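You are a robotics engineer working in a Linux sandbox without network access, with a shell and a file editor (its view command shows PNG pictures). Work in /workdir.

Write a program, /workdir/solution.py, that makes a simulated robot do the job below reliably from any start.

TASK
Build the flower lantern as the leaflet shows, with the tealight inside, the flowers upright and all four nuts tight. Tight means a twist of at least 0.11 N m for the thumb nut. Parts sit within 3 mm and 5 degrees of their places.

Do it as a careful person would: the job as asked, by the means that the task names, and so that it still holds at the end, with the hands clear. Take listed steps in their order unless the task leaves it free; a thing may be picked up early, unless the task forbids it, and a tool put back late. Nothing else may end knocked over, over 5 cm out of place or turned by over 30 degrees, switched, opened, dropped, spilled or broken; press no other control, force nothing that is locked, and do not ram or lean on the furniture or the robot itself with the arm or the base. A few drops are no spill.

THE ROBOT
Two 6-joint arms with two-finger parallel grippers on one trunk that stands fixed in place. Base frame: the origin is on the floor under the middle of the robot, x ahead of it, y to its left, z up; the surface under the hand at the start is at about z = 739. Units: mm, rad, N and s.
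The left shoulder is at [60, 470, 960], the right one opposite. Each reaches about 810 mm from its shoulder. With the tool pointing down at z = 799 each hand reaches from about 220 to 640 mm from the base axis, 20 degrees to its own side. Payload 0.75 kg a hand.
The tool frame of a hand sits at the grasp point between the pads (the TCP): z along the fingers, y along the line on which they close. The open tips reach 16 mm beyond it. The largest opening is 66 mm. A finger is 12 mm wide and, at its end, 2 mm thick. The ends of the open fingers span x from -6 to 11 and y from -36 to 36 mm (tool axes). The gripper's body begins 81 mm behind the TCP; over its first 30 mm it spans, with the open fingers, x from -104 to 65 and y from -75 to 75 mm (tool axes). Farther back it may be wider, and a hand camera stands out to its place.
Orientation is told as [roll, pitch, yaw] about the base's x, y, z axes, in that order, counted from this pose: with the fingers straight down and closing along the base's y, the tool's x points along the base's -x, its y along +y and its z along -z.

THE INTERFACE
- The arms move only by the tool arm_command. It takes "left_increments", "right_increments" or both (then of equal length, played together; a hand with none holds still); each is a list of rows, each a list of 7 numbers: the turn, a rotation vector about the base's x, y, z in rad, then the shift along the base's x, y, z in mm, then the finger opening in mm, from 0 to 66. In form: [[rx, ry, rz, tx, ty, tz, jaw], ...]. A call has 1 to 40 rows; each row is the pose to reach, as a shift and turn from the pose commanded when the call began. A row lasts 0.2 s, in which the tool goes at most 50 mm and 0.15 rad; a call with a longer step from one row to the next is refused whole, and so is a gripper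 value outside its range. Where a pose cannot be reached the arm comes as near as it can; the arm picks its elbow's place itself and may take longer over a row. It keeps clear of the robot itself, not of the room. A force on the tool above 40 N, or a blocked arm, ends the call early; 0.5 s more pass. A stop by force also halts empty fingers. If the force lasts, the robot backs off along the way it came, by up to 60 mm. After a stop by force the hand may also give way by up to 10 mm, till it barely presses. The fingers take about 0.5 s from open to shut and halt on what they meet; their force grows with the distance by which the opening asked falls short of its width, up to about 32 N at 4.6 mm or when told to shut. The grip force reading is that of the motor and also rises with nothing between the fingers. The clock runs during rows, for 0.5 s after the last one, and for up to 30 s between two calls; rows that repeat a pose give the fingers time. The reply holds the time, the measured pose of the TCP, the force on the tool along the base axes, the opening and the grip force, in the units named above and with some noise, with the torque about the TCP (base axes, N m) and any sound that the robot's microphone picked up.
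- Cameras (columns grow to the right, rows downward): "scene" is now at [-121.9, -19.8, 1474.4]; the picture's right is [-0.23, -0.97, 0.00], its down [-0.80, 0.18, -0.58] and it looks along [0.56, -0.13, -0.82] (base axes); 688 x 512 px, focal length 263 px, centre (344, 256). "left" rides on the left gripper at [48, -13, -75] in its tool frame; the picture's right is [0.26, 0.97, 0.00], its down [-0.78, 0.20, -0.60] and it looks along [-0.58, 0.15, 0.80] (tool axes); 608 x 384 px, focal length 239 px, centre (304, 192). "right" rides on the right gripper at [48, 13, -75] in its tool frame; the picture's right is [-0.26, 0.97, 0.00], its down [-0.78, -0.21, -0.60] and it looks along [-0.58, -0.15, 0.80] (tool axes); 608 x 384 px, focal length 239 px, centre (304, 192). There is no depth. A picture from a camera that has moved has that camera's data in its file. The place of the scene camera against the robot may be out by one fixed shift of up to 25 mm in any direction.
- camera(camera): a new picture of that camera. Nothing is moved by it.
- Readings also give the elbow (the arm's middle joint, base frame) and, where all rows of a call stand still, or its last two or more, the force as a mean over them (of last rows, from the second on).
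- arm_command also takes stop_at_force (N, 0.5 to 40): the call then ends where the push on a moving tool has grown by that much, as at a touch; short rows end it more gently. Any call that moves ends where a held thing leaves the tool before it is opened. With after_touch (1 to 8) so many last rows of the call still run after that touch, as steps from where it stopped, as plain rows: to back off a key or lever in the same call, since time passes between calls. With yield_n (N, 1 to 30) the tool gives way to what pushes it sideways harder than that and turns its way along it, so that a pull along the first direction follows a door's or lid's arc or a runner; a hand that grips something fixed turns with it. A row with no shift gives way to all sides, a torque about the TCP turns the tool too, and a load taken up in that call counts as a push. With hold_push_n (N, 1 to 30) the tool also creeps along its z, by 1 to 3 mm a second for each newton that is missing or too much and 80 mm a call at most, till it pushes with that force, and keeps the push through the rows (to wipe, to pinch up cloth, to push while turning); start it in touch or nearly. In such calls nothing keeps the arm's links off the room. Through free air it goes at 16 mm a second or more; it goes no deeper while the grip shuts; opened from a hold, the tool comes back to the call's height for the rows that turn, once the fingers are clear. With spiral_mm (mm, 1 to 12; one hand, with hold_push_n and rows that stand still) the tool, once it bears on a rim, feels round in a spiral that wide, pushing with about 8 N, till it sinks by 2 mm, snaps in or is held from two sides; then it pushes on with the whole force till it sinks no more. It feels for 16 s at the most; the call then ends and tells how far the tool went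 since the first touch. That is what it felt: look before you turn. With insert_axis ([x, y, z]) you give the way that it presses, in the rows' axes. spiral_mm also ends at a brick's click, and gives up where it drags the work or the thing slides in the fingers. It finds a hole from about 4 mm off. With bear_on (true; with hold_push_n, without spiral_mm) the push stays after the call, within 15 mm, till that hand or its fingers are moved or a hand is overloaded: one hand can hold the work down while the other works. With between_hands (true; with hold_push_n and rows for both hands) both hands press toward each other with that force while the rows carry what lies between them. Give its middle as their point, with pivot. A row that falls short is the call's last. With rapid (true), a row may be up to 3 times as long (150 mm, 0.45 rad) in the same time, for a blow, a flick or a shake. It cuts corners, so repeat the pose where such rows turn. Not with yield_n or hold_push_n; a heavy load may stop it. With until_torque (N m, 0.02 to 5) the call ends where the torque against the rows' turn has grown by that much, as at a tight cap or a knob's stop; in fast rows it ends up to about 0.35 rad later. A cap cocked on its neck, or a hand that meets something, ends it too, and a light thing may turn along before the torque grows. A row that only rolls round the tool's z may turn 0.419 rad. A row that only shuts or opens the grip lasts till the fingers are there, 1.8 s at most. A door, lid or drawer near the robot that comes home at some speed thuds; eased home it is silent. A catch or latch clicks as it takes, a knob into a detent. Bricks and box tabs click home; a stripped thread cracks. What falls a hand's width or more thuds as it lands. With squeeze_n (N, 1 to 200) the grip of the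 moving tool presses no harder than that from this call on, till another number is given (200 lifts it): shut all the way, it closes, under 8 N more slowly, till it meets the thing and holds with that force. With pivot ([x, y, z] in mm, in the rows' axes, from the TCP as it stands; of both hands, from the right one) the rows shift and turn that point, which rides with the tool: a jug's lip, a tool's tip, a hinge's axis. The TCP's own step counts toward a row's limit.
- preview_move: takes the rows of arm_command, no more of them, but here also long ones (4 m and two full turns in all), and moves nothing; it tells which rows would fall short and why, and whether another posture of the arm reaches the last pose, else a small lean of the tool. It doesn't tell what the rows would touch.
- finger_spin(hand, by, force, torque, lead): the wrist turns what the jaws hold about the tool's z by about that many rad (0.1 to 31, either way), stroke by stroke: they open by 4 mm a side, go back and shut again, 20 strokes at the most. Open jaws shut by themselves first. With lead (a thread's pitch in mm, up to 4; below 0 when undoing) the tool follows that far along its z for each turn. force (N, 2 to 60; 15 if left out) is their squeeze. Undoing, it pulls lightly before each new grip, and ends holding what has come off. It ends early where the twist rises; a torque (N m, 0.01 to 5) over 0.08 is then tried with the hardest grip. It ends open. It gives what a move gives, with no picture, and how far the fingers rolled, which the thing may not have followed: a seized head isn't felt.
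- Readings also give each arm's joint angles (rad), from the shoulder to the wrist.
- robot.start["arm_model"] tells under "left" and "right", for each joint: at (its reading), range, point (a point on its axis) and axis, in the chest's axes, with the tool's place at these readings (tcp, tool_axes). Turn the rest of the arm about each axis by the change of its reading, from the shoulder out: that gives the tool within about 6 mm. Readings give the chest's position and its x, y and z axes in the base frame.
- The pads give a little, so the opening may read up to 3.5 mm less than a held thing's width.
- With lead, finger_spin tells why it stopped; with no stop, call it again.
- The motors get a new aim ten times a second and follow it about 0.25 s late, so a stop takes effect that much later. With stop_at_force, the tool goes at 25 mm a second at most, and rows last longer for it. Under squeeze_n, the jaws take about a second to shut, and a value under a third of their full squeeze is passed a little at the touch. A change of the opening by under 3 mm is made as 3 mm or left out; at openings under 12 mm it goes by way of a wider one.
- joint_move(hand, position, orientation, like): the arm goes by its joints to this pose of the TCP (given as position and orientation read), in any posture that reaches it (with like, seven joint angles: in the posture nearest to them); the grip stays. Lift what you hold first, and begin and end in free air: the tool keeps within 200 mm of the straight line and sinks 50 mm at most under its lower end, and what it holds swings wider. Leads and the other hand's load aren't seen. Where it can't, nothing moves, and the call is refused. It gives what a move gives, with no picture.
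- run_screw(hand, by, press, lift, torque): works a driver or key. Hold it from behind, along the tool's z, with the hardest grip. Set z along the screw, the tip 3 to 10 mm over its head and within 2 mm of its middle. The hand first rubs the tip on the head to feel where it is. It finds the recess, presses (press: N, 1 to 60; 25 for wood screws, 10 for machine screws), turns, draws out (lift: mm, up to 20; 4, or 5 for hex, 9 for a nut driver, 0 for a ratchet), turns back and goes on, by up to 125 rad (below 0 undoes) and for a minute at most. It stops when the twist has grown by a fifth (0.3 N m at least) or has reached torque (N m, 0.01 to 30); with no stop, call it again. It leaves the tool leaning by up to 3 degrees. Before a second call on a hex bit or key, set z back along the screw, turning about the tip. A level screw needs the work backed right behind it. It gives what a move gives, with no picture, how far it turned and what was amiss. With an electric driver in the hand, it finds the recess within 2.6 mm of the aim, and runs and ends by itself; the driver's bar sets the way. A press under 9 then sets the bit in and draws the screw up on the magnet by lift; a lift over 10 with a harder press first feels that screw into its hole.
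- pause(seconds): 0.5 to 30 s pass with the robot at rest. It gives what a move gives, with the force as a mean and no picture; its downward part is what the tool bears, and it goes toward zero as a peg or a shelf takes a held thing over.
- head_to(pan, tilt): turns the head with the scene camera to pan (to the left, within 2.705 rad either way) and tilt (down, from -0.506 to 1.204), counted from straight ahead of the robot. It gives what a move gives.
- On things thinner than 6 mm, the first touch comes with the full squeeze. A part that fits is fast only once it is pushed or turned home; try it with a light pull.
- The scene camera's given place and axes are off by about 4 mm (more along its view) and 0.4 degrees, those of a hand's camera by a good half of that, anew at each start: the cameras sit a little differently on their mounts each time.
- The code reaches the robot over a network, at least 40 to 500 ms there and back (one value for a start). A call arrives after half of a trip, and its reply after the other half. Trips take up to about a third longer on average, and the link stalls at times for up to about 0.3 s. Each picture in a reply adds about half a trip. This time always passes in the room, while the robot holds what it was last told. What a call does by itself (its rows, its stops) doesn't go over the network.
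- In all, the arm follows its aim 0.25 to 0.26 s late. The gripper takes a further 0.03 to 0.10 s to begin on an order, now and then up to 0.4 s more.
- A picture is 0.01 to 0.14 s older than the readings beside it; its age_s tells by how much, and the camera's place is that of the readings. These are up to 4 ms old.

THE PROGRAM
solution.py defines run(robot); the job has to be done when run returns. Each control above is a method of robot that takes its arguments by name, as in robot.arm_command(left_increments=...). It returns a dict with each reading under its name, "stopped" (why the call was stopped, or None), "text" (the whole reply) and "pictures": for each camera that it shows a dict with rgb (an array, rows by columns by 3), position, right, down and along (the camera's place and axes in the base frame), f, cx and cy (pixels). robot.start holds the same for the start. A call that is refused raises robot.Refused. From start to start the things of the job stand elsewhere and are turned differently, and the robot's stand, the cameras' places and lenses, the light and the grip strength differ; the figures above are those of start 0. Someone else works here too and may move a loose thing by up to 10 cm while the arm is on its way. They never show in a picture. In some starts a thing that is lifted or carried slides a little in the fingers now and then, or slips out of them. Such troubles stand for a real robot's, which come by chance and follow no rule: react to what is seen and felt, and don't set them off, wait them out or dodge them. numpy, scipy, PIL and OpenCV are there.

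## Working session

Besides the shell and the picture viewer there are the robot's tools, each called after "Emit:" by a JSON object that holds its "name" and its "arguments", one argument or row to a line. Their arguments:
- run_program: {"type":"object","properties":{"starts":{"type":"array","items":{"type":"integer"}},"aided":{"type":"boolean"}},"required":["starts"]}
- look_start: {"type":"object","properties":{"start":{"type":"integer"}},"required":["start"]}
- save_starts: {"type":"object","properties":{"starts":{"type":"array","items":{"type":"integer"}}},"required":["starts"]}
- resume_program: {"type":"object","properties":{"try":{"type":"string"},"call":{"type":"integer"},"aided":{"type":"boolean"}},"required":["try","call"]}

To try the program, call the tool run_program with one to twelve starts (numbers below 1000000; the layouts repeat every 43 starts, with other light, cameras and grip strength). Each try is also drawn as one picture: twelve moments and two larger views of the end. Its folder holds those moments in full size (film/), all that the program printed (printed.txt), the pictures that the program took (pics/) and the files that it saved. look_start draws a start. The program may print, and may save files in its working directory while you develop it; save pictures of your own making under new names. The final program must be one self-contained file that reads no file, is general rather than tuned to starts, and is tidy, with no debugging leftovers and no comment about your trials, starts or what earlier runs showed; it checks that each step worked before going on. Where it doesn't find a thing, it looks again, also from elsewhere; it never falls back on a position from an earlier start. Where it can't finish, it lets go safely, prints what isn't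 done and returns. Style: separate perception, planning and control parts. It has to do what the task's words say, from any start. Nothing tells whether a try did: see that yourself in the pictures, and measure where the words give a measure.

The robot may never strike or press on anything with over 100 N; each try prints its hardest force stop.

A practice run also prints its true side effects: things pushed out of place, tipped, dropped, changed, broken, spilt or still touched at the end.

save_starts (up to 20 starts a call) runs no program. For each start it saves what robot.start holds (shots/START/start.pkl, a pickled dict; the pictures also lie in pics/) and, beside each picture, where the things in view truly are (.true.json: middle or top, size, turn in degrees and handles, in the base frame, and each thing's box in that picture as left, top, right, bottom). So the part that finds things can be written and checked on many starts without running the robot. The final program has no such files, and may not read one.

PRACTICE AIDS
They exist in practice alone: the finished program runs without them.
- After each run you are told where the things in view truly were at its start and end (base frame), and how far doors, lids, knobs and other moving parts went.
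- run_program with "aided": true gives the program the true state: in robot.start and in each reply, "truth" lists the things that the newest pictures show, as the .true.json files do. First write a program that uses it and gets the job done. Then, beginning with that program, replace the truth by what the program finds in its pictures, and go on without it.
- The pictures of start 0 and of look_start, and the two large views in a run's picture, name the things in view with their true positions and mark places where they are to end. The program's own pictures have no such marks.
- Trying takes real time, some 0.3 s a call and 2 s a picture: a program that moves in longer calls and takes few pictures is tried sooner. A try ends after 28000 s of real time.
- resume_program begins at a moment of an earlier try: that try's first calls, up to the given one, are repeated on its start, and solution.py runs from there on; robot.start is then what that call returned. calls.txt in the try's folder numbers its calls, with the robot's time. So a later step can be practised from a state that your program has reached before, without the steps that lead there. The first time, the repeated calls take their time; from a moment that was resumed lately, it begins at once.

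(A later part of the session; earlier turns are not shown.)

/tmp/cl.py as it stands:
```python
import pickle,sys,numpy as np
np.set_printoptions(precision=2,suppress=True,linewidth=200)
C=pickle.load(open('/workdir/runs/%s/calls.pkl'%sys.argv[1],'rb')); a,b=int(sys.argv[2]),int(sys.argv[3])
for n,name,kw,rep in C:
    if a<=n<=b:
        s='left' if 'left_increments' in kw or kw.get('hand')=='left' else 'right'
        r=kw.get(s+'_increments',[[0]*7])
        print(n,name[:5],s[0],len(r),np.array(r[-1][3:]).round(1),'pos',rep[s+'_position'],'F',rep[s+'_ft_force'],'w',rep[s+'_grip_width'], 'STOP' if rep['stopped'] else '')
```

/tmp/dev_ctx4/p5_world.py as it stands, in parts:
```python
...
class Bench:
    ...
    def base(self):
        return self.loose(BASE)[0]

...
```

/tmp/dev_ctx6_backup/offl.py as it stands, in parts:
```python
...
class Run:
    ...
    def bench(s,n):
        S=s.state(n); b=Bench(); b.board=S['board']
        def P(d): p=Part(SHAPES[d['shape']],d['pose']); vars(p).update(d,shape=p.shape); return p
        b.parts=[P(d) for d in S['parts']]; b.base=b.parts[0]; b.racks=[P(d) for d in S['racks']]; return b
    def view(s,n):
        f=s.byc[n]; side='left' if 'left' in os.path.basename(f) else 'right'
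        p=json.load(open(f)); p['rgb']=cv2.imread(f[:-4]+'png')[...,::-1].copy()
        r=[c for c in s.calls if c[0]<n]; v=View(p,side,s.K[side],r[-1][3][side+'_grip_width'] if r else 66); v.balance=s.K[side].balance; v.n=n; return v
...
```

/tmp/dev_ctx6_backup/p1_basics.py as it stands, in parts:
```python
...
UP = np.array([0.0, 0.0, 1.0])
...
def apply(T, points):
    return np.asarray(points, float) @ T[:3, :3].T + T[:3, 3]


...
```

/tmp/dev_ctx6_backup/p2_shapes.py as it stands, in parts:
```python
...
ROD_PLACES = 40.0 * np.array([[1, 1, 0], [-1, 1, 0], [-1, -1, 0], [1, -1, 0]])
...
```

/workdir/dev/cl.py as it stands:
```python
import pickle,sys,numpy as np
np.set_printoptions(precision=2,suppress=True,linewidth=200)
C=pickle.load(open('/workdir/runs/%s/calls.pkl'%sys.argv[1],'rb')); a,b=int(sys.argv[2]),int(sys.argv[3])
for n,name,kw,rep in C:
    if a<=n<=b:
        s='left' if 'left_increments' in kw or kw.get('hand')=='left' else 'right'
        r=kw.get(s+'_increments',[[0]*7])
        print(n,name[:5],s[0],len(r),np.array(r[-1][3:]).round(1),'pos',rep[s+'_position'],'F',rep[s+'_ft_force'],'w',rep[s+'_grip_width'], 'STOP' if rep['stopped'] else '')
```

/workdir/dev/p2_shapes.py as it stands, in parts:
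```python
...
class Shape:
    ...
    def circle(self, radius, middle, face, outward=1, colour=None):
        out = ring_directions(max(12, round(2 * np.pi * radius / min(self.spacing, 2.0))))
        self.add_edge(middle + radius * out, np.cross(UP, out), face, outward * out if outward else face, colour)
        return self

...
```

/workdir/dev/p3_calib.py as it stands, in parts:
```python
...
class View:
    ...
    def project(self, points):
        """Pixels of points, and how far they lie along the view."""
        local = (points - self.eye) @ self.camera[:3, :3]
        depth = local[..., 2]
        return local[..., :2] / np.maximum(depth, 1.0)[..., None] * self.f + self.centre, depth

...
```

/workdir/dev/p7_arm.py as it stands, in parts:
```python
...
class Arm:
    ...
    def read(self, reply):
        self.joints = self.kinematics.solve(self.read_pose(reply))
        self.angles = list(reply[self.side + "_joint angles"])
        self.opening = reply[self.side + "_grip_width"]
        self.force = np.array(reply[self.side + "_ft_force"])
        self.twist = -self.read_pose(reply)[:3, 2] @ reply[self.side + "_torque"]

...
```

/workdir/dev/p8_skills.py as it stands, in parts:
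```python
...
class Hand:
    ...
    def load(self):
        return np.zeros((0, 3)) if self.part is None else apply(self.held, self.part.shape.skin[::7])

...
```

View /tmp/m.png

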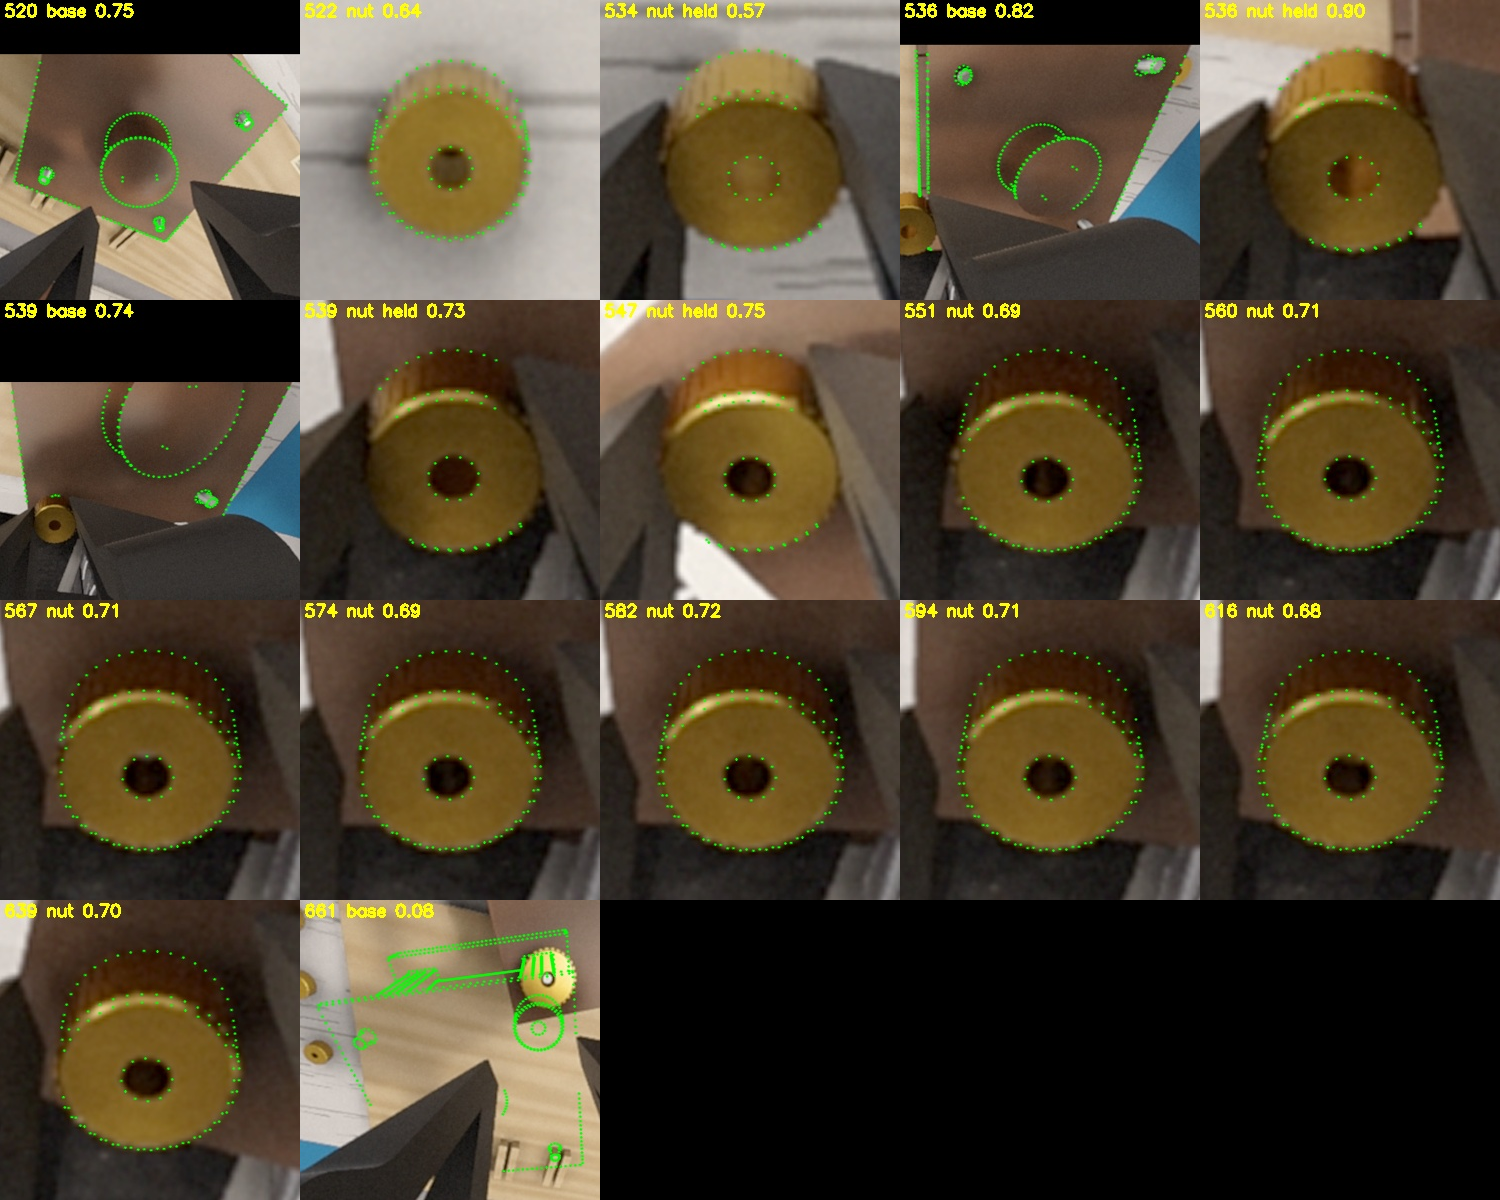

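```bash
cd /workdir; ls runs/033_start72/pics | sed -n '100,106p'; cat > /tmp/t1.py <<'E'
exec(open('/workdir/dev/offl.py').read())
R=Run(sys.argv[1]); a,b=int(sys.argv[2]),int(sys.argv[3]); last=None
for n in R.cams:
    if a<=n<=b:
        f=R.byc[n][:-5]+'.true.json'
        if not os.path.exists(f): print('no truth',f); break
        L=json.load(open(f)); L=L if isinstance(L,list) else L['things']
        s=sorted((t['name'][-4:],int(t['centre'][0]),int(t['centre'][1]),int(t['centre'][2]),t['tilt']) for t in L if t['name'][-4:] in ('post','roof') and 'centre' in t)
        print(n,*['%s(%d %d %d|%d)'%((x[0][0],)+x[1:]) for x in s])
E
export OMP_NUM_THREADS=1; python3 /tmp/t1.py 033_start72 330 660; sed -n 297,316p runs/033_start72/log.txt | cut -c1-140
```

```text
164_left.png
166_left.json
166_left.png
169_left.json
169_left.png
179_left.json
179_left.png
no truth /workdir/runs/033_start72/pics/376_right.true.json
 333  618 DRAG (411.2 94.0 750.8 yaw 8.7 tilt 0.3) [   0. -240.    0.] 13 of 13 right [-40. -40.  85.] 20
 335  624    lantern (410.8 92.9 750.1 yaw 8.8 tilt 0.5) [-0.4 -1.1 -0.7  5.1 -4.7  1.8] 0.81 3344
 335  624         true [407.0, 93.0, 809.0] -81.0 0 mine-true [ 3.4 -0.2  0.6]
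 343  635    at grip [-0.5  1.1  1.  -0.1 -7.8 -0.4]
 344  636    width 17.2
 345  638    drag [ 1.3 -2.8 -0.5 -3.3 -1.7 -1.5] [ 7.1 10.7 -1.6] 17.2
 346  640    drag [ 2.  -3.6 -0.6 -4.  -3.3 -8.5] [ 5.9 10.3 -1.5] 17.2
 347  642    drag [ 1.9 -3.8 -0.8 -5.4 -3.1 -8.5] [ 6.4  8.8 -1.6] 17.2
 348  644    drag [ 2.3 -3.2 -0.7 -3.6 -1.2 -0.8] [ 5.   8.2 -2.6] 17.2
 349  645    drag [ 1.6 -3.  -0.6 -4.4 -1.2 -6.1] [ 5.4  8.9 -2.2] 17.2
 350  647    drag [ 1.3 -4.1 -0.5 -5.3 -2.9 -5.8] [ 6.1  7.4 -2.3] 17.2
 351  649    drag [ 1.2 -4.1 -0.4 -5.1 -3.7 -9.1] [ 5.   6.7 -1.5] 17.2
 352  650    drag [ 2.2 -3.8 -0.6 -4.5  0.7 -1.6] [ 5.2  7.2 -2.5] 17.2
 353  652    drag [  1.4  -3.3  -0.5 -10.8  -1.5  -5.8] [ 5.6  7.2 -1.8] 17.2
 354  654    drag [  0.3  -3.4  -0.5  -7.5  -1.1 -10. ] [ 5.6  6.6 -2.5] 17.2
 355  656    drag [ 1.5 -3.3 -0.6 -4.6  2.5 -3.3] [ 4.9  5.4 -1.8] 17.2
 356  658    drag [ 1.8 -3.6 -0.4 -7.1  0.9 -6. ] [ 4.4  5.8 -2. ] 17.2
 361  664    lantern (407.2 -140.7 750.2 yaw 12.0 tilt 0.4) [-1.9  2.9  0.1  2.7 -5.6 55.4] 0.80 3217
 361  664         true [402.0, -141.0, 809.0] -78.0 0 mine-true [4.9 0.2 0.7]
 361  664 sites 3.8 [(407, -141), (407, -141), (407, -141)]
```

```bash
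cd /workdir; python3 dev/cl.py 033_start72 540 546 | cut -c1-330; grep -h "on rod" runs/03[13]_start*/log.txt | awk '{print $5}' | sort -n | tr '\n' ' '; echo; grep -n "on rod\| height \|above" runs/031_start59/log.txt | tail -12 | cut -c1-130; python3 - <<'E'
import pickle
C=pickle.load(open('/workdir/runs/033_start72/calls.pkl','rb'))
for c in C:
    if c[0] in (544,545): print(c[3]['text'][:900])
E
```

```text
540 arm_c r 2 [-0.9  2.  -2.7  0. ] pos [353.4, -114.5, 890.4] F [-0.2, -1.5, 2.1] w 17.2 
541 arm_c r 1 [ 0.5  0.8 -0.   0. ] pos [353.7, -113.9, 888.9] F [-1.2, -0.7, 0.3] w 17.2 
542 arm_c r 1 [ 0.1  0.1 -0.   0. ] pos [354.3, -112.6, 888.8] F [0.4, 0.7, 1.1] w 17.2 
543 arm_c r 1 [-0.4 -1.3 -0.   0. ] pos [353.1, -113.9, 888.4] F [-2.5, -2.3, 0.1] w 17.2 
544 arm_c r 5 [  0.5  -1.4 -10.8   0. ] pos [353.4, -112.5, 884.3] F [-0.5, 0.2, 10.4] w 16.9 
545 arm_c r 14 [0. 0. 0. 0.] pos [353.6, -112.5, 883.4] F [2.2, 3.6, 14.5] w 16.9 
546 arm_c r 1 [0.3 2.7 8.3 0. ] pos [353.5, -112.5, 883.5] F [0.1, 1.7, 6.2] w 16.9 
-7.4 -6.7 -5.9 -4.4 -4.4 -4.0 -4.0 -4.0 -3.7 -3.6 -3.6 -3.5 -3.5 -3.4 -3.4 -3.4 -3.3 -3.3 -3.3 -3.3 -3.2 -3.2 -3.1 -3.1 -3.0 -3.0 -3.0 -2.9 -2.9 -2.9 -2.9 -2.9 -2.8 -2.8 -2.8 -2.7 -2.7 -2.7 -2.6 -2.6 -2.6 -2.6 -2.6 -2.5 -2.4 -2.3 -2.3 -2.2 -2.1 -2.1 -2.1 -2.1 -2.0 -1.9 -1.6 -1.5 -1.2 -1.1 -1.0 0.5 5.6 5.9 
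397: 502  722    above [ 0.1  0.7  0.3  1.8 -2.5 -3.4] [ 6.7 -8.6 -1.1] [-0.26  2.09 -2.7  -0.57  1.78  1.  ]
398: 503  725    on rod -6.7 [-6.1  8.1  4.2]
401: 506  729    height 2.7
465: 580  824    above [ 0.  -0.2  0.6 -3.  -4.8 -0.8] [2.2 2.2 1.1] [-1.64  2.79 -3.51 -1.25  2.73  2.37]
466: 581  826    on rod -3.5 [ 0.4  0.2 13. ]
469: 584  830    height 3.5
519: 656  922    above [-0.2  0.5  0.4  2.7  2.1 -2. ] [-5.  -7.7 -1.7] [-0.54  0.55 -0.68 -0.68 -0.32  0.95]
520: 657  924    on rod -2.9 [ 1.2  1.4 11.4]
523: 660  928    height 5.3
568: 809 1163    above [ 0.2  0.4 -0.6  0.   2.2 -2.3] [ 1.5 -2.5  2.5] [-1.95 -2.87  1.94 -0.82 -0.63  1.09]
569: 810 1164    on rod -4.4 [-0.4  0.6  9.1]
572: 813 1168    height 3.6
t: 976.7
left_position: [253.0, 438.4, 999.3]
left_orientation: [-0.026, 0.017, 0.018]
left_ft_force: [0.8, -0.7, -0.2]
left_torque: [0.0, 0.0, 0.03]
left_grip_width: 40.9
left_grasp_force: 0.1
left_joint angles: [0.133, -0.52, 0.0, 2.262, 0.03, 1.414, 0.145]
left_elbow: [-37.0, 482.9, 1250.1]
right_position: [353.4, -112.5, 884.3]
right_orientation: [-0.049, -0.042, -2.744]
right_ft_force: [-0.5, 0.2, 10.4]
right_torque: [-0.14, 0.04, 0.01]
right_grip_width: 16.9
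right_grasp_force: 27.8
right_joint angles: [0.857, 0.471, 0.0, 1.499, 0.066, 1.189, -2.709]
right_elbow: [183.9, -327.0, 1200.1]
right joints allow a turn about the tool's z of: [5.76, -0.349]
chest position: [0.2, 0.3, 960.0]
chest axes: [[1.0, 0.0, 0.0002], [0.0, 1.0, 0.0], [-0.0002, 0.0, 1.0]]
head pan, tilt: [-0.07, 0.962]
t: 980.5
left_position: [253.0, 438.4, 999.3]
left_orientation: [-0.026, 0.017, 0.018]
left_ft_force: [0.6, 0.1, -0.3]
left_torque: [-0.03, 0.01, 0.0]
left_grip_width: 40.9
left_grasp_force: 0.0
left_joint angles: [0.133, -0.52, 0.0, 2.262, 0.03, 1.414, 0.145]
left_elbow: [-37.0, 482.9, 1250.1]
right_position: [353.6, -112.5, 883.4]
right_orientation: [-0.066, 0.014, -1.859]
right_ft_force: [2.2, 3.6, 14.5]
right_torque: [-0.14, -0.06, 0.06]
right_grip_width: 16.9
right_grasp_force: 28.2
right_joint angles: [0.855, 0.471, 0.0, 1.503, 0.072, 1.183, 2.684]
right_elbow: [183.9, -327.0, 1200.1]
right joints allow a turn about the tool's z of: [0.349, -5.76]
chest position: [0.1, 0.3, 960.0]
chest axes: [[1.0, 0.0, 0.0002], [0.0, 1.0, 0.0], [-0.0002, 0.0, 1.0]]
head pan, tilt: [-0.07, 0.962]
```

```bash
cd /workdir; export OMP_NUM_THREADS=1; cat > /tmp/v2.py <<'E'
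exec(open('/workdir/dev/offl.py').read())
R=Run('033_start72'); b=R.bench(520); ims=[]
for n in (520,536,539,547,549,551):
    v=R.view(n); im=cv2.resize(v.rgb[...,::-1],None,fx=1.25,fy=1.25,interpolation=cv2.INTER_CUBIC); im=((im/255.)**0.6*255).astype(np.uint8)
    for k,p in enumerate(ROD_PLACES):
        for z in (111,119):
            q=v.project(apply(b.base.pose,p+UP*z))[0]*1.25; cv2.circle(im,tuple(int(a) for a in q),2,(0,255,0),-1)
        cv2.putText(im,str(k),tuple(int(a)+8 for a in q),0,0.6,(0,255,255),2)
    cv2.putText(im,str(n),(5,20),0,0.7,(0,255,255),2); ims.append(im)
cv2.imwrite('/tmp/m.png',np.vstack([np.hstack(ims[k:k+2]) for k in (0,2,4)]))
E
python3 /tmp/v2.py; ls runs/033_start72/film
```

```text
00_0s.png
01_38s.png
02_90s.png
03_169s.png
04_242s.png
05_369s.png
06_512s.png
07_789s.png
08_924s.png
09_1081s.png
10_1336s.png
11_1497s.png
```

View /tmp/m.png

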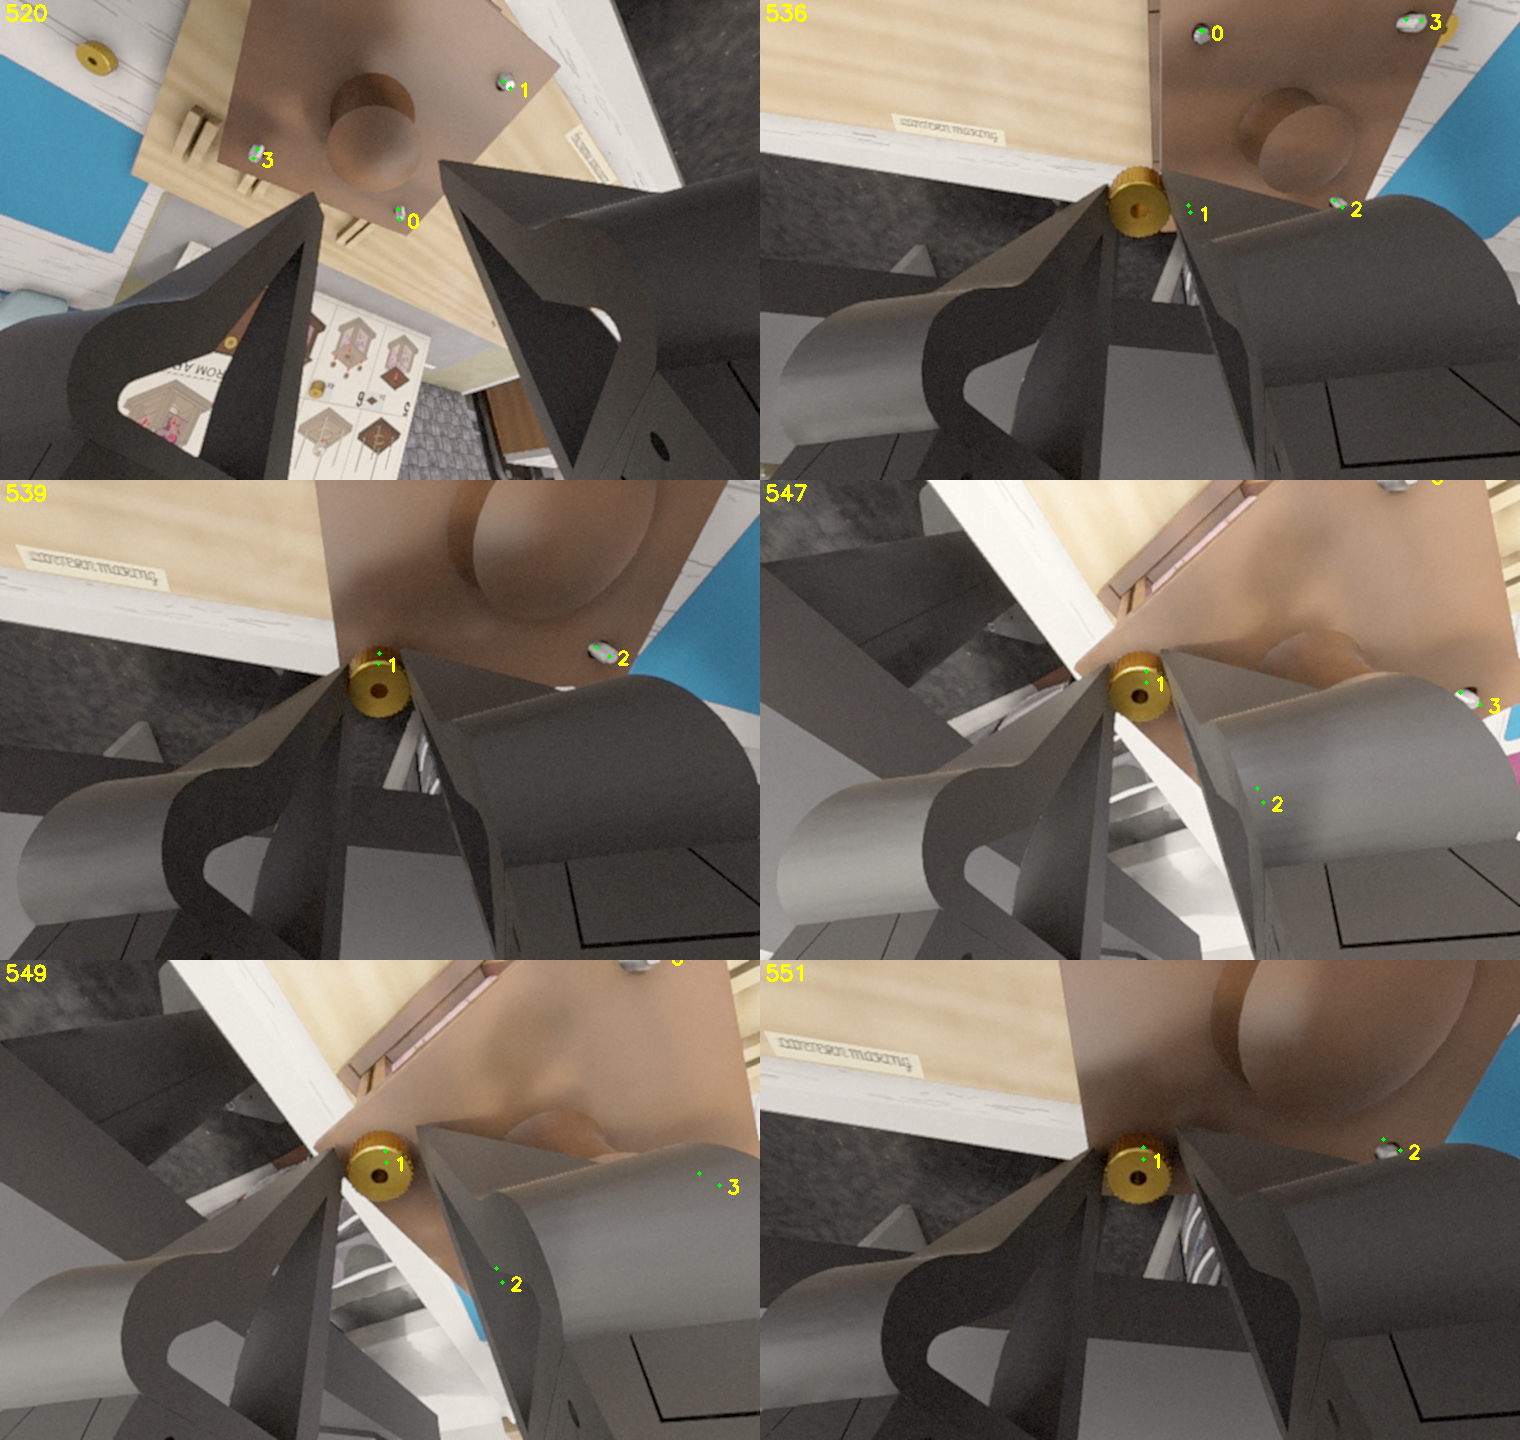

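```bash
cd /workdir; grep -n "DRAG\|BUILD\|TROUBLE" runs/031_start59/log.txt | cut -c1-150; for d in runs/03[13]_start*; do echo $d $(grep -c "on rod" $d/log.txt) $(grep DRAG $d/log.txt | sed 's/.*\(left\|right\) //' | tr '\n' ' '); done; sed -n 385,412p runs/031_start59/log.txt | cut -c1-140
```

```text
44:  62   85 BUILD tealight (326.3 280.5 749.3 yaw -0.0 tilt 0.4) seat 0 left 5
47:  64  118 TROUBLE <run_path>.Trouble: the tealight is not where it was ['work', 'step', 'step', 'take', 'grasp', 'locate']
69: 123  200 BUILD tealight (379.3 301.1 749.4 yaw -0.0 tilt 1.6) seat 0 left 5
92: 145  232 BUILD post (529.6 302.2 749.3 yaw 89.5 tilt 0.3) seat 0 left 10
134: 185  286 BUILD post (529.5 230.5 749.0 yaw 89.7 tilt 0.6) seat 3 left 30
176: 224  343 BUILD post (454.4 302.9 748.9 yaw 89.8 tilt 0.3) seat 1 left 5
205: 254  379 TROUBLE <run_path>.Trouble: the post doesn't sit in its place ['work', 'step', 'step', 'build']
220: 313  462 BUILD post (454.1 230.5 749.0 yaw 89.8 tilt 0.4) seat 2 left 25
250: 340  502 BUILD pane (496.8 -259.3 750.2 yaw -0.2 tilt 2.6) seat 3 right 15
274: 364  539 BUILD pane (496.8 -203.1 750.4 yaw -0.3 tilt 2.7) seat 0 right 15
298: 393  576 BUILD pane (497.0 -147.1 750.4 yaw -0.6 tilt 2.6) seat 1 right 0
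334: 435  632 BUILD pane (497.4 -90.8 749.6 yaw -0.3 tilt 2.5) seat 2 right 10
358: 462  666 BUILD roof (353.7 178.0 748.8 yaw 89.7 tilt 0.3) seat 0 left 15
381: 484  696 BUILD nut (283.5 73.6 748.9 yaw 0.0 tilt 5.1) seat 0 left 0
449: 564  799 BUILD nut (345.5 -206.1 752.0 yaw -0.0 tilt 0.6) seat 3 right 0
503: 637  895 BUILD nut (304.1 -285.9 751.0 yaw -0.0 tilt 2.5) seat 2 right 0
526: 664  933 TROUBLE <run_path>.Trouble: the nut isn't seen on its rod ['work', 'step', 'step', 'build', 'screw_on', 'screw_down', 'regrip']
552: 794 1141 BUILD nut (565.6 325.8 749.7 yaw -105.6 tilt 0.0) seat 1 left 0
593: 858 1230 TROUBLE <run_path>.Trouble: the nut isn't seen on its rod ['work', 'step', 'step', 'build', 'screw_on', 'screw_down', 'regrip']
606: 971 1397 BUILD nut (319.5 58.4 751.8 yaw 0.3 tilt 25.2) seat 1 left 0
614: 980 1416 TROUBLE <run_path>.Trouble: the nut can't be built in as it is held ['work', 'step', 'step', 'build', 'bring']
629:1093 1584 TROUBLE <run_path>.Trouble: no place was found for the nut ['work', 'step', 'step', 'go_on_with', 'set_down']
runs/031_start43 0
runs/031_start44 0 [ 40. -40. 85.] 10 [ 40. -40. 85.] 0
runs/031_start47 4 [-40. -40. 65.] 20 [-40. 40. 65.] 10 [ 40. -40. 85.] 10
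runs/031_start49 4 [-40. 40. 65.] 0 [-40. -40. 85.] 20
runs/031_start52 4 [-40. 40. 65.] 20 [-40. -40. 85.] 10
runs/031_start55 3 [-40. -40. 85.] 10
runs/031_start58 6 [-40. 40. 65.] 10
runs/031_start59 4
runs/031_start66 1 [-40. 40. 65.] 10
runs/031_start78 8 [-40. -40. 65.] 10
runs/033_start109 3 [-40. 40. 65.] 10
runs/033_start45 4 [-40. -40. 65.] 10 [ 40. -40. 85.] 0
runs/033_start46 4
runs/033_start50 4 [-40. 40. 85.] 0
runs/033_start51 0 [-40. -40. 65.] 20
runs/033_start53 0 [-40. 40. 65.] 10
runs/033_start54 4 [-40. -40. 65.] 10
runs/033_start63 5 [-40. -40. 65.] 0
runs/033_start67 3 [-40. 40. 65.] 10 [-40. -40. 65.] 0 [ 40. -40. 85.] 0
runs/033_start72 1 [-40. 40. 65.] 10 [-40. -40. 85.] 20
runs/033_start77 0 [-40. 40. 65.] 20
runs/033_start86 0 [-40. 40. 85.] 0
 493  708    width 17.2
 494  708    gripped [-0.6  0.1  0.7 -0.6  8.8  0.3] 0.87 174
 496  710    held [-0.1  0.2  0.2 -0.1  1.3 -1.8] 0.78 177
 496  710         true [282.0, 76.0, 782.0] 55.0 0 mine-true [ 3.3 -3.  -2.8]
 498  717    held [-0.2 -0.1  0.3  0.7  2.5 -1.3] 0.76 174
 498  717         true [389.0, 22.0, 924.0] -98.0 0 mine-true [ 2.2  0.  -2.5]
 498  717    lantern (362.0 -26.3 750.2 yaw 14.0 tilt 0.1) [ 0.3  0.8  0.5 -0.8  3.   2.8] 0.82 793
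 498  717         true [359.0, -24.0, 809.0] -76.0 0 mine-true [ 2.9 -2.3  0.7]
 501  720    held [-0.   0.1  0.1 -0.9  1.4 -2. ] 0.70 174
 501  720         true [388.0, 23.0, 884.0] -97.0 1 mine-true [ 2.  -0.  -2.8]
 501  720    lantern (362.2 -25.8 750.7 yaw 14.2 tilt 0.2) [ 0.2  0.5  0.5  0.  -0.9  3.7] 0.61 654
 501  720         true [359.0, -24.0, 809.0] -76.0 0 mine-true [ 3.  -1.8  1.2]
 502  722    above [ 0.1  0.7  0.3  1.8 -2.5 -3.4] [ 6.7 -8.6 -1.1] [-0.26  2.09 -2.7  -0.57  1.78  1.  ]
 503  725    on rod -6.7 [-6.1  8.1  4.2]
 506  729    held [-0.7 -0.2 -1.8  0.2  1.2 -0.2] 0.73 165
 506  729         true [390.0, 27.0, 872.0] -48.0 0 mine-true [ 1.1 -1.8 -1.5]
 506  729    height 2.7
 510  734    nut gap 4.10 [1.  2.4 1.4] 0.65 [ 0.21  0.26 16.14]
 510  734         true [390.0, 27.0, 872.0] -48.0 0 mine-true [ 1.8 -1.8 -0.4]
 514  738    settled [-0.2 -0.2  1.9 -6.5 -1.8 -0. ] [-1.5  1.5 -2.3 -2.5  4.  -1.8]
 516  742    turned 10.781851370789859 0.014818506308260928 [ 4.2 -3.1  1.3] False
 521  748    nut gap 3.23 [ 1.2  0.3 -0.3] 0.68 [-1.19  2.   22.11]
 521  748         true [391.0, 27.0, 871.0] 1.0 0 mine-true [ 2.  -1.5 -0.2]
 522  749    settled [-2.2  0.8 -4.1 -4.8  5.7  0. ] [-0.5  0.6 -0.2 -3.5 -1.3 -6.3]
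 524  754    turned 16.168024013983743 0.01693104741007162 [-0.6  1.3  0.5] False
 529  760    nut gap 2.75 [-1.2  0.8  0.1] 0.67 [-1.01  0.96 16.62]
 529  760         true [390.0, 28.0, 871.0] 44.0 0 mine-true [ 1.8 -1.7 -0.7]
 531  765    turned 21.557857448217636 0.021345530895101193 [ 2.9 -1.8 -0.3] False
```

```bash
cd /workdir; cat dev/p5_world.py; grep -n "DRAG\|BUILD\|SHIFT\|TROUBLE" runs/033_start46/log.txt | cut -c1-120 | head -14; awk '$1>=640 && $1<=800' runs/033_start63/log.txt | grep -v "step q6\|more q6" | cut -c1-140 | grep -v "post\|pane\|roof\|tealight" | head -70
```

```text
# ======================================================================================
# What is known of the bench
# ======================================================================================

TABLE = 739.0
RACK = Shape("rack", "tan", 4.0, 2).block((52, 18, 13)).finish()
POST_TOP = POCKET_FLOOR + POST_HEIGHT

# Where the parts belong, in the base's frame, in the leaflet's order.
SEATS = {
    TEALIGHT: [pose(UP * BASE_TOP)],
    POST: [pose(place + UP * POCKET_FLOOR) for place in ROD_PLACES],
    PANE: [standing(0, 0, BASE_TOP, k * np.pi / 2) @ pose((0, 40, 0)) for k in range(4)],
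    ROOF: [pose(UP * POST_TOP)],
    NUT: [pose(place + UP * (POST_TOP + ROOF_PLATE)) for place in ROD_PLACES],
}
# How far above its seat a part first meets what guides it there.
ENTRY = {TEALIGHT: RING_TOP - BASE_TOP, POST: ROD_TOP - POCKET_FLOOR, PANE: POST_TOP - BASE_TOP,
         ROOF: ROD_TOP - POST_TOP, NUT: ROD_TOP - POST_TOP - ROOF_PLATE}


def steps_from(shape):
    return list(SEATS)[list(SEATS).index(shape):]


class Part:
    """A thing at its pose; seat is its number among SEATS once it is built in."""

    def __init__(self, shape, T):
        self.shape, self.pose, self.seat = shape, T, None
        self.tight = self.retried = False

    @property
    def middle(self):
        return apply(self.pose, self.shape.middle)

    @property
    def skin(self):
        return apply(self.pose, self.shape.skin)


class Bench:
    """The board, the parts and the panes' racks."""

    def __init__(self):
        self.board = pose((450, 0, TABLE + BOARD_SIZE[2]))  # the middle of its top, until it is found
        self.base = Part(BASE, self.board)
        self.parts, self.racks = [self.base], []

    @property
    def level(self):
        return self.board[2, 3]

    def loose(self, shape=None):
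        return [part for part in self.parts if shape in (None, part.shape) and part.seat is None]

    def built(self, shape=None):
        return [part for part in self.parts if shape in (None, part.shape) and part.seat is not None]

    def lantern(self):
        return [self.base, *self.built()]

    def open_seats(self, shape):
        return [k for k in range(len(SEATS[shape])) if k not in [part.seat for part in self.built(shape)]]

    def missing(self, shape):
        return len(SEATS[shape]) - sum(part.shape is shape for part in self.parts)

    def due(self):
        """The shape that is to be built in next, or None."""
        return next((shape for shape in SEATS if self.open_seats(shape)), None)

    def riders(self):
        """The parts that are built in, with their poses in the base's frame."""
        return [Part(part.shape, inverse(self.base.pose) @ part.pose) for part in self.built()]

    def seat_pose(self, shape, seat):
        return self.base.pose @ SEATS[shape][seat]

    def others(self, *parts):
        return [part for part in self.parts + self.racks if part not in parts]

    def move_base(self, T):
        change, self.base.pose = T @ inverse(self.base.pose), T
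        for part in self.built():
            part.pose = change @ part.pose

    def beyond_edge(self, points):
        """How far points lie outside the board's outline."""
        return (abs(apply(inverse(self.board), points)[..., :2]) - BOARD_SIZE[:2] / 2).max(-1)

    def outward(self, point):
        """The direction in which the board's nearest edge faces."""
        local = apply(inverse(self.board), point)[:2]
        axis = np.argmax(abs(local) - BOARD_SIZE[:2] / 2)
        return self.board[:3, axis] * np.sign(local[axis])

    def height_over_ground(self, points):
        """The distance of points from the board or the table."""
        over = points[..., 2] - self.level
        return np.minimum(np.maximum(over, self.beyond_edge(points)), over + BOARD_SIZE[2])

    def ceiling(self):
        """The height above which all is clear."""
        return max([self.level + ROD_TOP] + [part.pose[2, 3] + part.shape.height for part in self.built()]) + 18
21:  62   93 SHIFT tealight (526.0 43.0 752.5 yaw 0.0 tilt 0.6) -> (467.4 75.0 751.5 yaw 0.5 tilt 0.0) left 20 2.9
35:  84  151 BUILD tealight (468.2 74.1 751.8 yaw -59.6 tilt 0.2) seat 0 left 5
58: 108  184 BUILD post (476.3 260.7 751.5 yaw 90.4 tilt 0.3) seat 0 left 10
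88: 137  226 BUILD post (476.7 188.6 751.7 yaw 0.8 tilt 0.3) seat 1 left 0
118: 168  271 BUILD post (400.7 259.6 751.5 yaw 91.3 tilt 0.3) seat 3 left 25
148: 198  316 BUILD post (401.6 188.1 751.4 yaw 91.8 tilt 0.2) seat 2 left 15
178: 229  360 BUILD pane (450.8 -302.0 751.7 yaw 0.7 tilt 2.0) seat 2 right 0
205: 255  400 BUILD pane (450.3 -245.9 751.7 yaw 0.5 tilt 2.0) seat 0 right 10
232: 281  437 BUILD pane (450.6 -190.3 751.6 yaw 0.8 tilt 2.0) seat 3 right 5
259: 309  476 BUILD pane (449.6 -133.4 751.5 yaw 0.7 tilt 2.4) seat 1 right 0
286: 335  514 BUILD roof (303.8 170.2 752.8 yaw 71.6 tilt 0.2) seat 0 left 5
309: 365  554 BUILD nut (510.1 -318.1 752.8 yaw -0.0 tilt 1.6) seat 0 right 0
386: 479  712 BUILD nut (341.4 -195.8 751.5 yaw 0.0 tilt 1.3) seat 3 right 0
450: 572  843 SHIFT nut (538.5 -240.3 747.9 yaw -0.2 tilt 28.9) -> (245.8 -316.9 751.5 yaw 0.5 tilt 0.0) right -40 3.6
 672 1046    lantern (334.2 -71.6 753.6 yaw -25.8 tilt 0.2) [ -3.  -11.   -0.3  11.1  -7.3  -8.9] 0.22 7871
 672 1046    lantern (340.1 -91.9 753.5 yaw 10.3 tilt 0.5) [  3.  -31.2  -0.4   5.    1.5 620.8] 0.83 8843
 672 1046    nut 0.00 (410.5 -252.1 758.5 yaw -0.0 tilt 0.7) 0.93 868
 672 1046    nut 0.00 (438.3 136.3 758.5 yaw -0.0 tilt 1.4) 0.91 1027
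 672 1046    nut 0.00 (299.1 -314.3 759.5 yaw 30.8 tilt 1.7) 0.89 801
 672 1046    at seat nut 0 [-0.4 -0.7  1.3  9.7  3.9 -0.1] 0.71 934
 674 1059    lantern (339.2 -91.4 752.9 yaw 10.2 tilt 0.6) [-0.9  0.5 -0.6  2.4  3.9 -1.9] 0.77 1771
 674 1059         true [337.0, -97.0, 809.0] -80.0 0 mine-true [2.7 5.9 3.4]
 681 1069    nut gap 1.12 [-0.  -0.2 -0.2] 0.73 [ 0.35 -0.32 17.22]
 681 1069         true [369.0, -51.0, 868.0] 10.0 0 mine-true [3.5 6.4 2.3]
 685 1074    turned None 0.2201268404524733 [-2.7 -4.   1. ] True
 689 1078    lantern (340.2 -91.1 753.0 yaw 9.6 tilt 0.5) [  1.    0.5   0.1   3.4  -0.8 -10.1] 0.72 1525
 689 1078         true [337.0, -97.0, 809.0] -81.0 0 mine-true [3.7 6.  3.5]
 689 1078 sites 3.0 [(340, -91)]
 689 1078 BUILD nut (299.0 -314.1 753.7 yaw 30.8 tilt 1.7) seat 1 right 0
 691 1086    locate nut (299.1 -314.6 753.7 yaw 30.8 tilt 0.1) [  0.1  -0.4  -0.  -26.8 -10.2  -0. ] 0.94 310
 691 1086         true [295.0, -319.0, 756.0] -116.0 0 mine-true [4.1 4.4 3.4]
 694 1091    at grip [ 0.7 -0.1 -0.4 -1.3 -0.7 -4.6]
 695 1092    width 16.8
 696 1092    gripped [-1.5  0.1 -0.  -1.5  5.8 -0.1] 0.97 159
 698 1094    held [-0.  -0.   0.   1.6  1.6 -0.5] 0.88 159
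 698 1094         true [297.0, -319.0, 781.0] -131.0 0 mine-true [4.6 4.3 3.2]
 700 1101    held [ 0.   0.  -0.4 -0.3  2.5 -0.5] 0.90 159
 700 1101         true [293.0, -64.0, 919.0] 53.0 1 mine-true [3.8 5.7 3.6]
 700 1101    lantern (341.3 -89.9 754.3 yaw 9.9 tilt 0.1) [ 1.1  1.1  1.4 -1.  -7.9  5.8] 0.85 615
 700 1101         true [337.0, -97.0, 809.0] -81.0 0 mine-true [4.3 7.3 4.8]
 703 1105    held [-0.2 -0.   0.3  0.4  1.3 -0.5] 0.87 159
 703 1105         true [292.0, -62.0, 881.0] 53.0 1 mine-true [3.1 5.3 3.8]
 703 1105    lantern (341.2 -90.1 753.6 yaw 9.4 tilt 0.2) [-0.2 -0.2 -0.8  0.7  3.1 -9.3] 0.75 555
 703 1105         true [337.0, -97.0, 809.0] -81.0 0 mine-true [4.3 7.  4.1]
 704 1107    above [-0.6 -0.3  0.5  0.3 -5.1  0.8] [-3.5 -7.3 -0.5] [ 0.01  0.4   2.27  0.68 -1.66  2.23]
 705 1109    on rod -2.1 [ 3.2  2.9 11.9]
 708 1113    held [-0.1 -0.4 -1.3  0.1 -0.5  6.8] 0.57 162
 708 1113         true [286.0, -53.0, 876.0] 112.0 18 mine-true [2.5 5.5 1.8]
 708 1113    height 7.4
 712 1121    held [ 0.1 -0.3  0.  -0.   0.4 13.1] 0.57 165
 712 1121         true [293.0, -63.0, 882.0] 59.0 19 mine-true [2.7 6.1 2.1]
 712 1121    lantern (340.8 -91.1 754.3 yaw 9.7 tilt 0.0) [-0.3 -1.   0.7  2.4 -3.4  4.3] 0.13 516
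 712 1121         true [336.0, -88.0, 809.0] -85.0 0 mine-true [ 4.8 -3.1  4.8]
 712 1121 TROUBLE <run_path>.Trouble: the lantern is not where it was ['work', 'step', 'step', 'build', 'screw_on', 'hover', 'locate_lantern
 771 1219    lantern (338.5 -83.4 753.4 yaw 5.1 tilt 0.5) [ -2.6   6.7  -0.2  -4.8   1.1 -76. ] 0.85 7739
 771 1219    nut 0.00 (410.4 -252.4 758.5 yaw 0.0 tilt 1.0) 0.95 842
 771 1219    nut 0.00 (438.2 136.0 758.8 yaw -0.0 tilt 0.5) 0.97 760
 773 1230    held [ 0.3  0.1 -0.2  0.1 -0.4 11.2] 0.59 165
 773 1230         true [293.0, -52.0, 921.0] 60.0 19 mine-true [3.5 6.3 2.4]
 773 1230    lantern (339.4 -81.9 753.8 yaw 5.7 tilt 0.4) [ 0.9  1.5  0.4  0.3 -0.9 10.9] 0.86 707
 773 1230         true [336.0, -88.0, 809.0] -85.0 0 mine-true [3.6 6.4 4.3]
 776 1234    held [-0.3 -0.   0.2 -0.1  0.2 11.2] 0.60 168
 776 1234         true [293.0, -51.0, 882.0] 61.0 19 mine-true [2.6 5.6 1.8]
 776 1234    lantern (339.5 -81.9 753.7 yaw 5.5 tilt 0.4) [ 0.1  0.1 -0.1 -0.6  0.2 -2.6] 0.76 537
 776 1234         true [336.0, -88.0, 809.0] -85.0 0 mine-true [3.8 6.5 4.2]
 777 1236    above [0.5 0.4 1.1 3.3 0.5 2. ] [1.3 1.9 1.7] [-0.2  -1.82  5.35  1.27 -4.66  1.7 ]
 778 1237    on rod -3.5 [ 0.6  1.7 15.9]
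 781 1242    held [-0.3  0.6 -0.1  0.3 -0.   0.1] 0.60 165
 781 1242         true [292.0, -45.0, 873.0] 113.0 23 mine-true [3.  3.8 0.8]
 781 1242    height 3.4
 785 1248    nut gap 4.75 [-1.2  3.3  1.3] 0.74 [-1.24  2.09 14.03]
 785 1248         true [292.0, -47.0, 872.0] 110.0 0 mine-true [3.1 5.2 3.1]
 787 1250    settled [  0.2  -2.4   3.9 -20.   -2.6   0. ] [ 0.2 -0.  -0.8  4.  -0.7 -1.7]
 789 1255    turned 10.784198453393376 0.058781800972151715 [-1.4 -3.7  0. ] False
 794 1261    nut gap 4.58 [-0.6  0.6  0.4] 0.78 [-0.14 -0.12 19.8 ]
 794 1261         true [291.0, -47.0, 872.0] 156.0 0 mine-true [3.5 5.7 2.9]
 795 1263    settled [-0.2 -0.  -1.8  4.5  0.3  0. ] [-0.2 -0.4  0.6 -1.1  3.1 -8.4]
 797 1267    turned 16.174073313876352 0.040013085145609896 [2.7 4.9 0.6] False
```

```bash
cd /workdir; grep -n TROUBLE runs/033_start63/log.txt | cut -c1-200;  awk '$1>=440 && $1<=625' runs/033_start63/log.txt | cut -c1-140 | grep -v "post\|pane\|roof\|tealight\|nut 0.00" | tail -62
```

```text
434: 537  818 TROUBLE <run_path>.Trouble: the grip missed the nut ['work', 'step', 'step', 'build', 'screw_on', 'screw_down', 'regrip']
446: 612  946 TROUBLE <run_path>.Trouble: the grip missed the nut ['work', 'step', 'step', 'retighten', 'screw_down', 'regrip']
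489: 712 1121 TROUBLE <run_path>.Trouble: the lantern is not where it was ['work', 'step', 'step', 'build', 'screw_on', 'hover', 'locate_lantern']
 448  696    lantern (351.4 -48.9 752.7 yaw -34.1 tilt 0.5) [-0.1 -0.  -0.6  1.  -3.1 -1.8] 0.77 1281
 448  696         true [349.0, -54.0, 809.0] -125.0 0 mine-true [2.8 4.8 3.2]
 452  701    above [-0.7 -0.5 -1.9 -1.1 -1.8 -7.3] [-3.7 -4.5 -0.2] [ 1.07  0.55 -1.45 -0.73  1.9  -0.55]
 453  703    on rod -2.3 [ 3.7  3.6 14.1]
 456  708    held [-0.   0.  -0.7  0.7  0.5 -1.4] 0.89 162
 456  708         true [405.0, -43.0, 872.0] 9.0 0 mine-true [3.  6.1 2.5]
 456  708    height 5.2
 460  714    nut gap 5.34 [0.3 2.1 0.1] 0.82 [ 0.08  0.1  18.13]
 460  714         true [405.0, -43.0, 872.0] 9.0 0 mine-true [3.1 6.2 2.5]
 462  719    turned 10.78488713954281 0.010165692522724364 [1.7 3.7 0.9] False
 467  725    nut gap 4.19 [ 0.2  0.3 -0.5] 0.79 [-0.54  0.52 18.8 ]
 467  725         true [405.0, -43.0, 871.0] 56.0 0 mine-true [3.3 6.6 2.3]
 469  730    turned 16.173335647198112 0.046400769903152665 [1.1 0.9 0.2] False
 474  736    nut gap 3.31 [ 0.3  0.  -0.3] 0.78 [ 0.33 -0.08 20.45]
 474  736         true [405.0, -43.0, 871.0] 100.0 0 mine-true [3.6 6.6 1.4]
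 478  741    settled [ 0.3  0.2 -2.4 -2.4  7.8 -0. ] [ 0.4  1.   1.2 -1.3 10.5  1.6]
 480  746    turned 21.545222138268635 -0.01243594524433435 [3.2 2.9 1.1] False
 485  752    nut gap 2.80 [ 0.4 -1.2  0.1] 0.73 [ 1.45  0.19 15.47]
 485  752         true [406.0, -44.0, 870.0] 145.0 0 mine-true [2.9 6.4 1.9]
 489  756    settled [ 1.4  0.5  2.5 -2.4  8.1 -0. ] [ -1.   -1.1  -1.  -16.    4.3  -3.1]
 491  761    turned 26.93820198134534 0.015416424272224585 [5.  5.2 0.1] False
 496  767    nut gap 2.20 [ 3. -1.  0.] 0.77 [-0.08  1.6  20.18]
 496  767         true [409.0, -45.0, 869.0] -169.0 0 mine-true [2.9 6.5 2.3]
 497  769    settled [  0.6  -1.3  -2.2 -18.4   5.   -0. ] [  0.3  -0.3  -0.8 -14.1   7.6 -12.9]
 499  774    turned 32.32615935916237 0.02778391067759474 [-0.3 -0.6 -0.1] False
 504  780    nut gap 1.80 [ 0.1 -0.2  0.2] 0.75 [ 0.48  0.25 19.95]
 504  780         true [409.0, -45.0, 869.0] -126.0 0 mine-true [3.1 6.3 1.9]
 505  781    settled [  0.6   0.1  -1.9 -12.8   9.6   0. ] [  0.3   0.1   0.7 -14.5  10.8 -14.6]
 508  787    step q6 1.11 0.09 [3.5 4.9 1.5]
 509  788    step q6 1.26 0.05 [-4.  -5.  -0.1]
 510  789    step q6 1.42 0.04 [-0.6 -0.8  0.4]
 511  790    step q6 1.56 0.07 [3.3 3.4 1. ]
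 512  791    step q6 1.71 0.09 [2.9 2.3 1. ]
 513  792    step q6 1.86 0.15 [2.5 2.5 0.3]
 514  793    more q6 1.88 0.10 [-3.5 -5.7  0.4]
 515  794    more q6 1.91 0.15 [1.9 1.7 1.1]
 516  795    more q6 1.93 0.14 [-2.7 -3.4  0.2]
 517  796    more q6 1.96 0.14 [-2.3 -3.8 -0.7]
 518  797    more q6 1.98 0.15 [1.8 0.7 3.3]
 519  798    more q6 2.01 0.17 [-1.4 -2.9  2.8]
 520  799    more q6 2.03 0.17 [-0.1 -1.4  3.6]
 521  800    more q6 2.06 0.12 [3.9 4.2 9.4]
 522  801    more q6 2.08 0.07 [3.5 2.1 8.6]
 523  802    more q6 2.11 0.15 [3.  2.5 8.1]
 524  803    more q6 2.13 0.12 [-4.1 -5.3  1.6]
 525  804    more q6 2.16 0.18 [-3.2 -6.   0.7]
 526  805    more q6 2.18 0.18 [3.8 2.4 7.1]
 527  806    more q6 2.21 0.14 [-3.9 -5.5  0.2]
 527  806    turned 37.23536182702944 0.13752290863523928 [-3.9 -5.5  0.2] False
 532  812    nut gap 0.65 [ 0.4 -1.5 -0.6] 0.43 [-4.8  -2.29 20.1 ]
 532  812         true [394.0, -37.0, 868.0] -30.0 0 mine-true [18.4 -3.2  1.8]
 536  816    settled [ -5.1   0.3  -1.4 -23.6  26.8   0. ] [ -2.2   1.5  -2.  -21.6  22.6  11.1]
 537  818 TROUBLE <run_path>.Trouble: the grip missed the nut ['work', 'step', 'step', 'build', 'screw_on', 'screw_down', 'regrip']
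 597  916    lantern (341.6 -56.4 754.2 yaw -29.9 tilt 0.1) [-14.5  -6.2   1.5  -6.5  -8.7  73.4] 0.41 8117
 597  916    lantern (337.8 -59.9 753.5 yaw -25.2 tilt 0.6) [-18.3  -9.6   0.8  -9.1   3.1 155.1] 0.85 9410
 597  916    at seat nut 0 [-0.9 -0.5  1.3  3.8 -7.3 -0. ] 0.67 1177
 599  929    lantern (337.7 -59.5 753.9 yaw -25.3 tilt 0.7) [-0.1  0.4  0.4 -4.1 -2.  -0.8] 0.80 1613
 599  929         true [335.0, -65.0, 809.0] -116.0 0 mine-true [3.2 6.  4.4]
 607  941    nut gap -0.24 [-0.5 -1.2 -1.6] 0.43 [-4.27 -1.85 19.59]
 607  941         true [373.0, -39.0, 868.0] 13.0 0 mine-true [18.4 -1.6  1.8]
 611  945    settled [ -4.6  -0.1   0.1 -14.3  12.2   0. ] [ 1.   0.9 -0.2  2.8  1.9  4.1]
 612  946 TROUBLE <run_path>.Trouble: the grip missed the nut ['work', 'step', 'step', 'retighten', 'screw_down', 'regrip']
```

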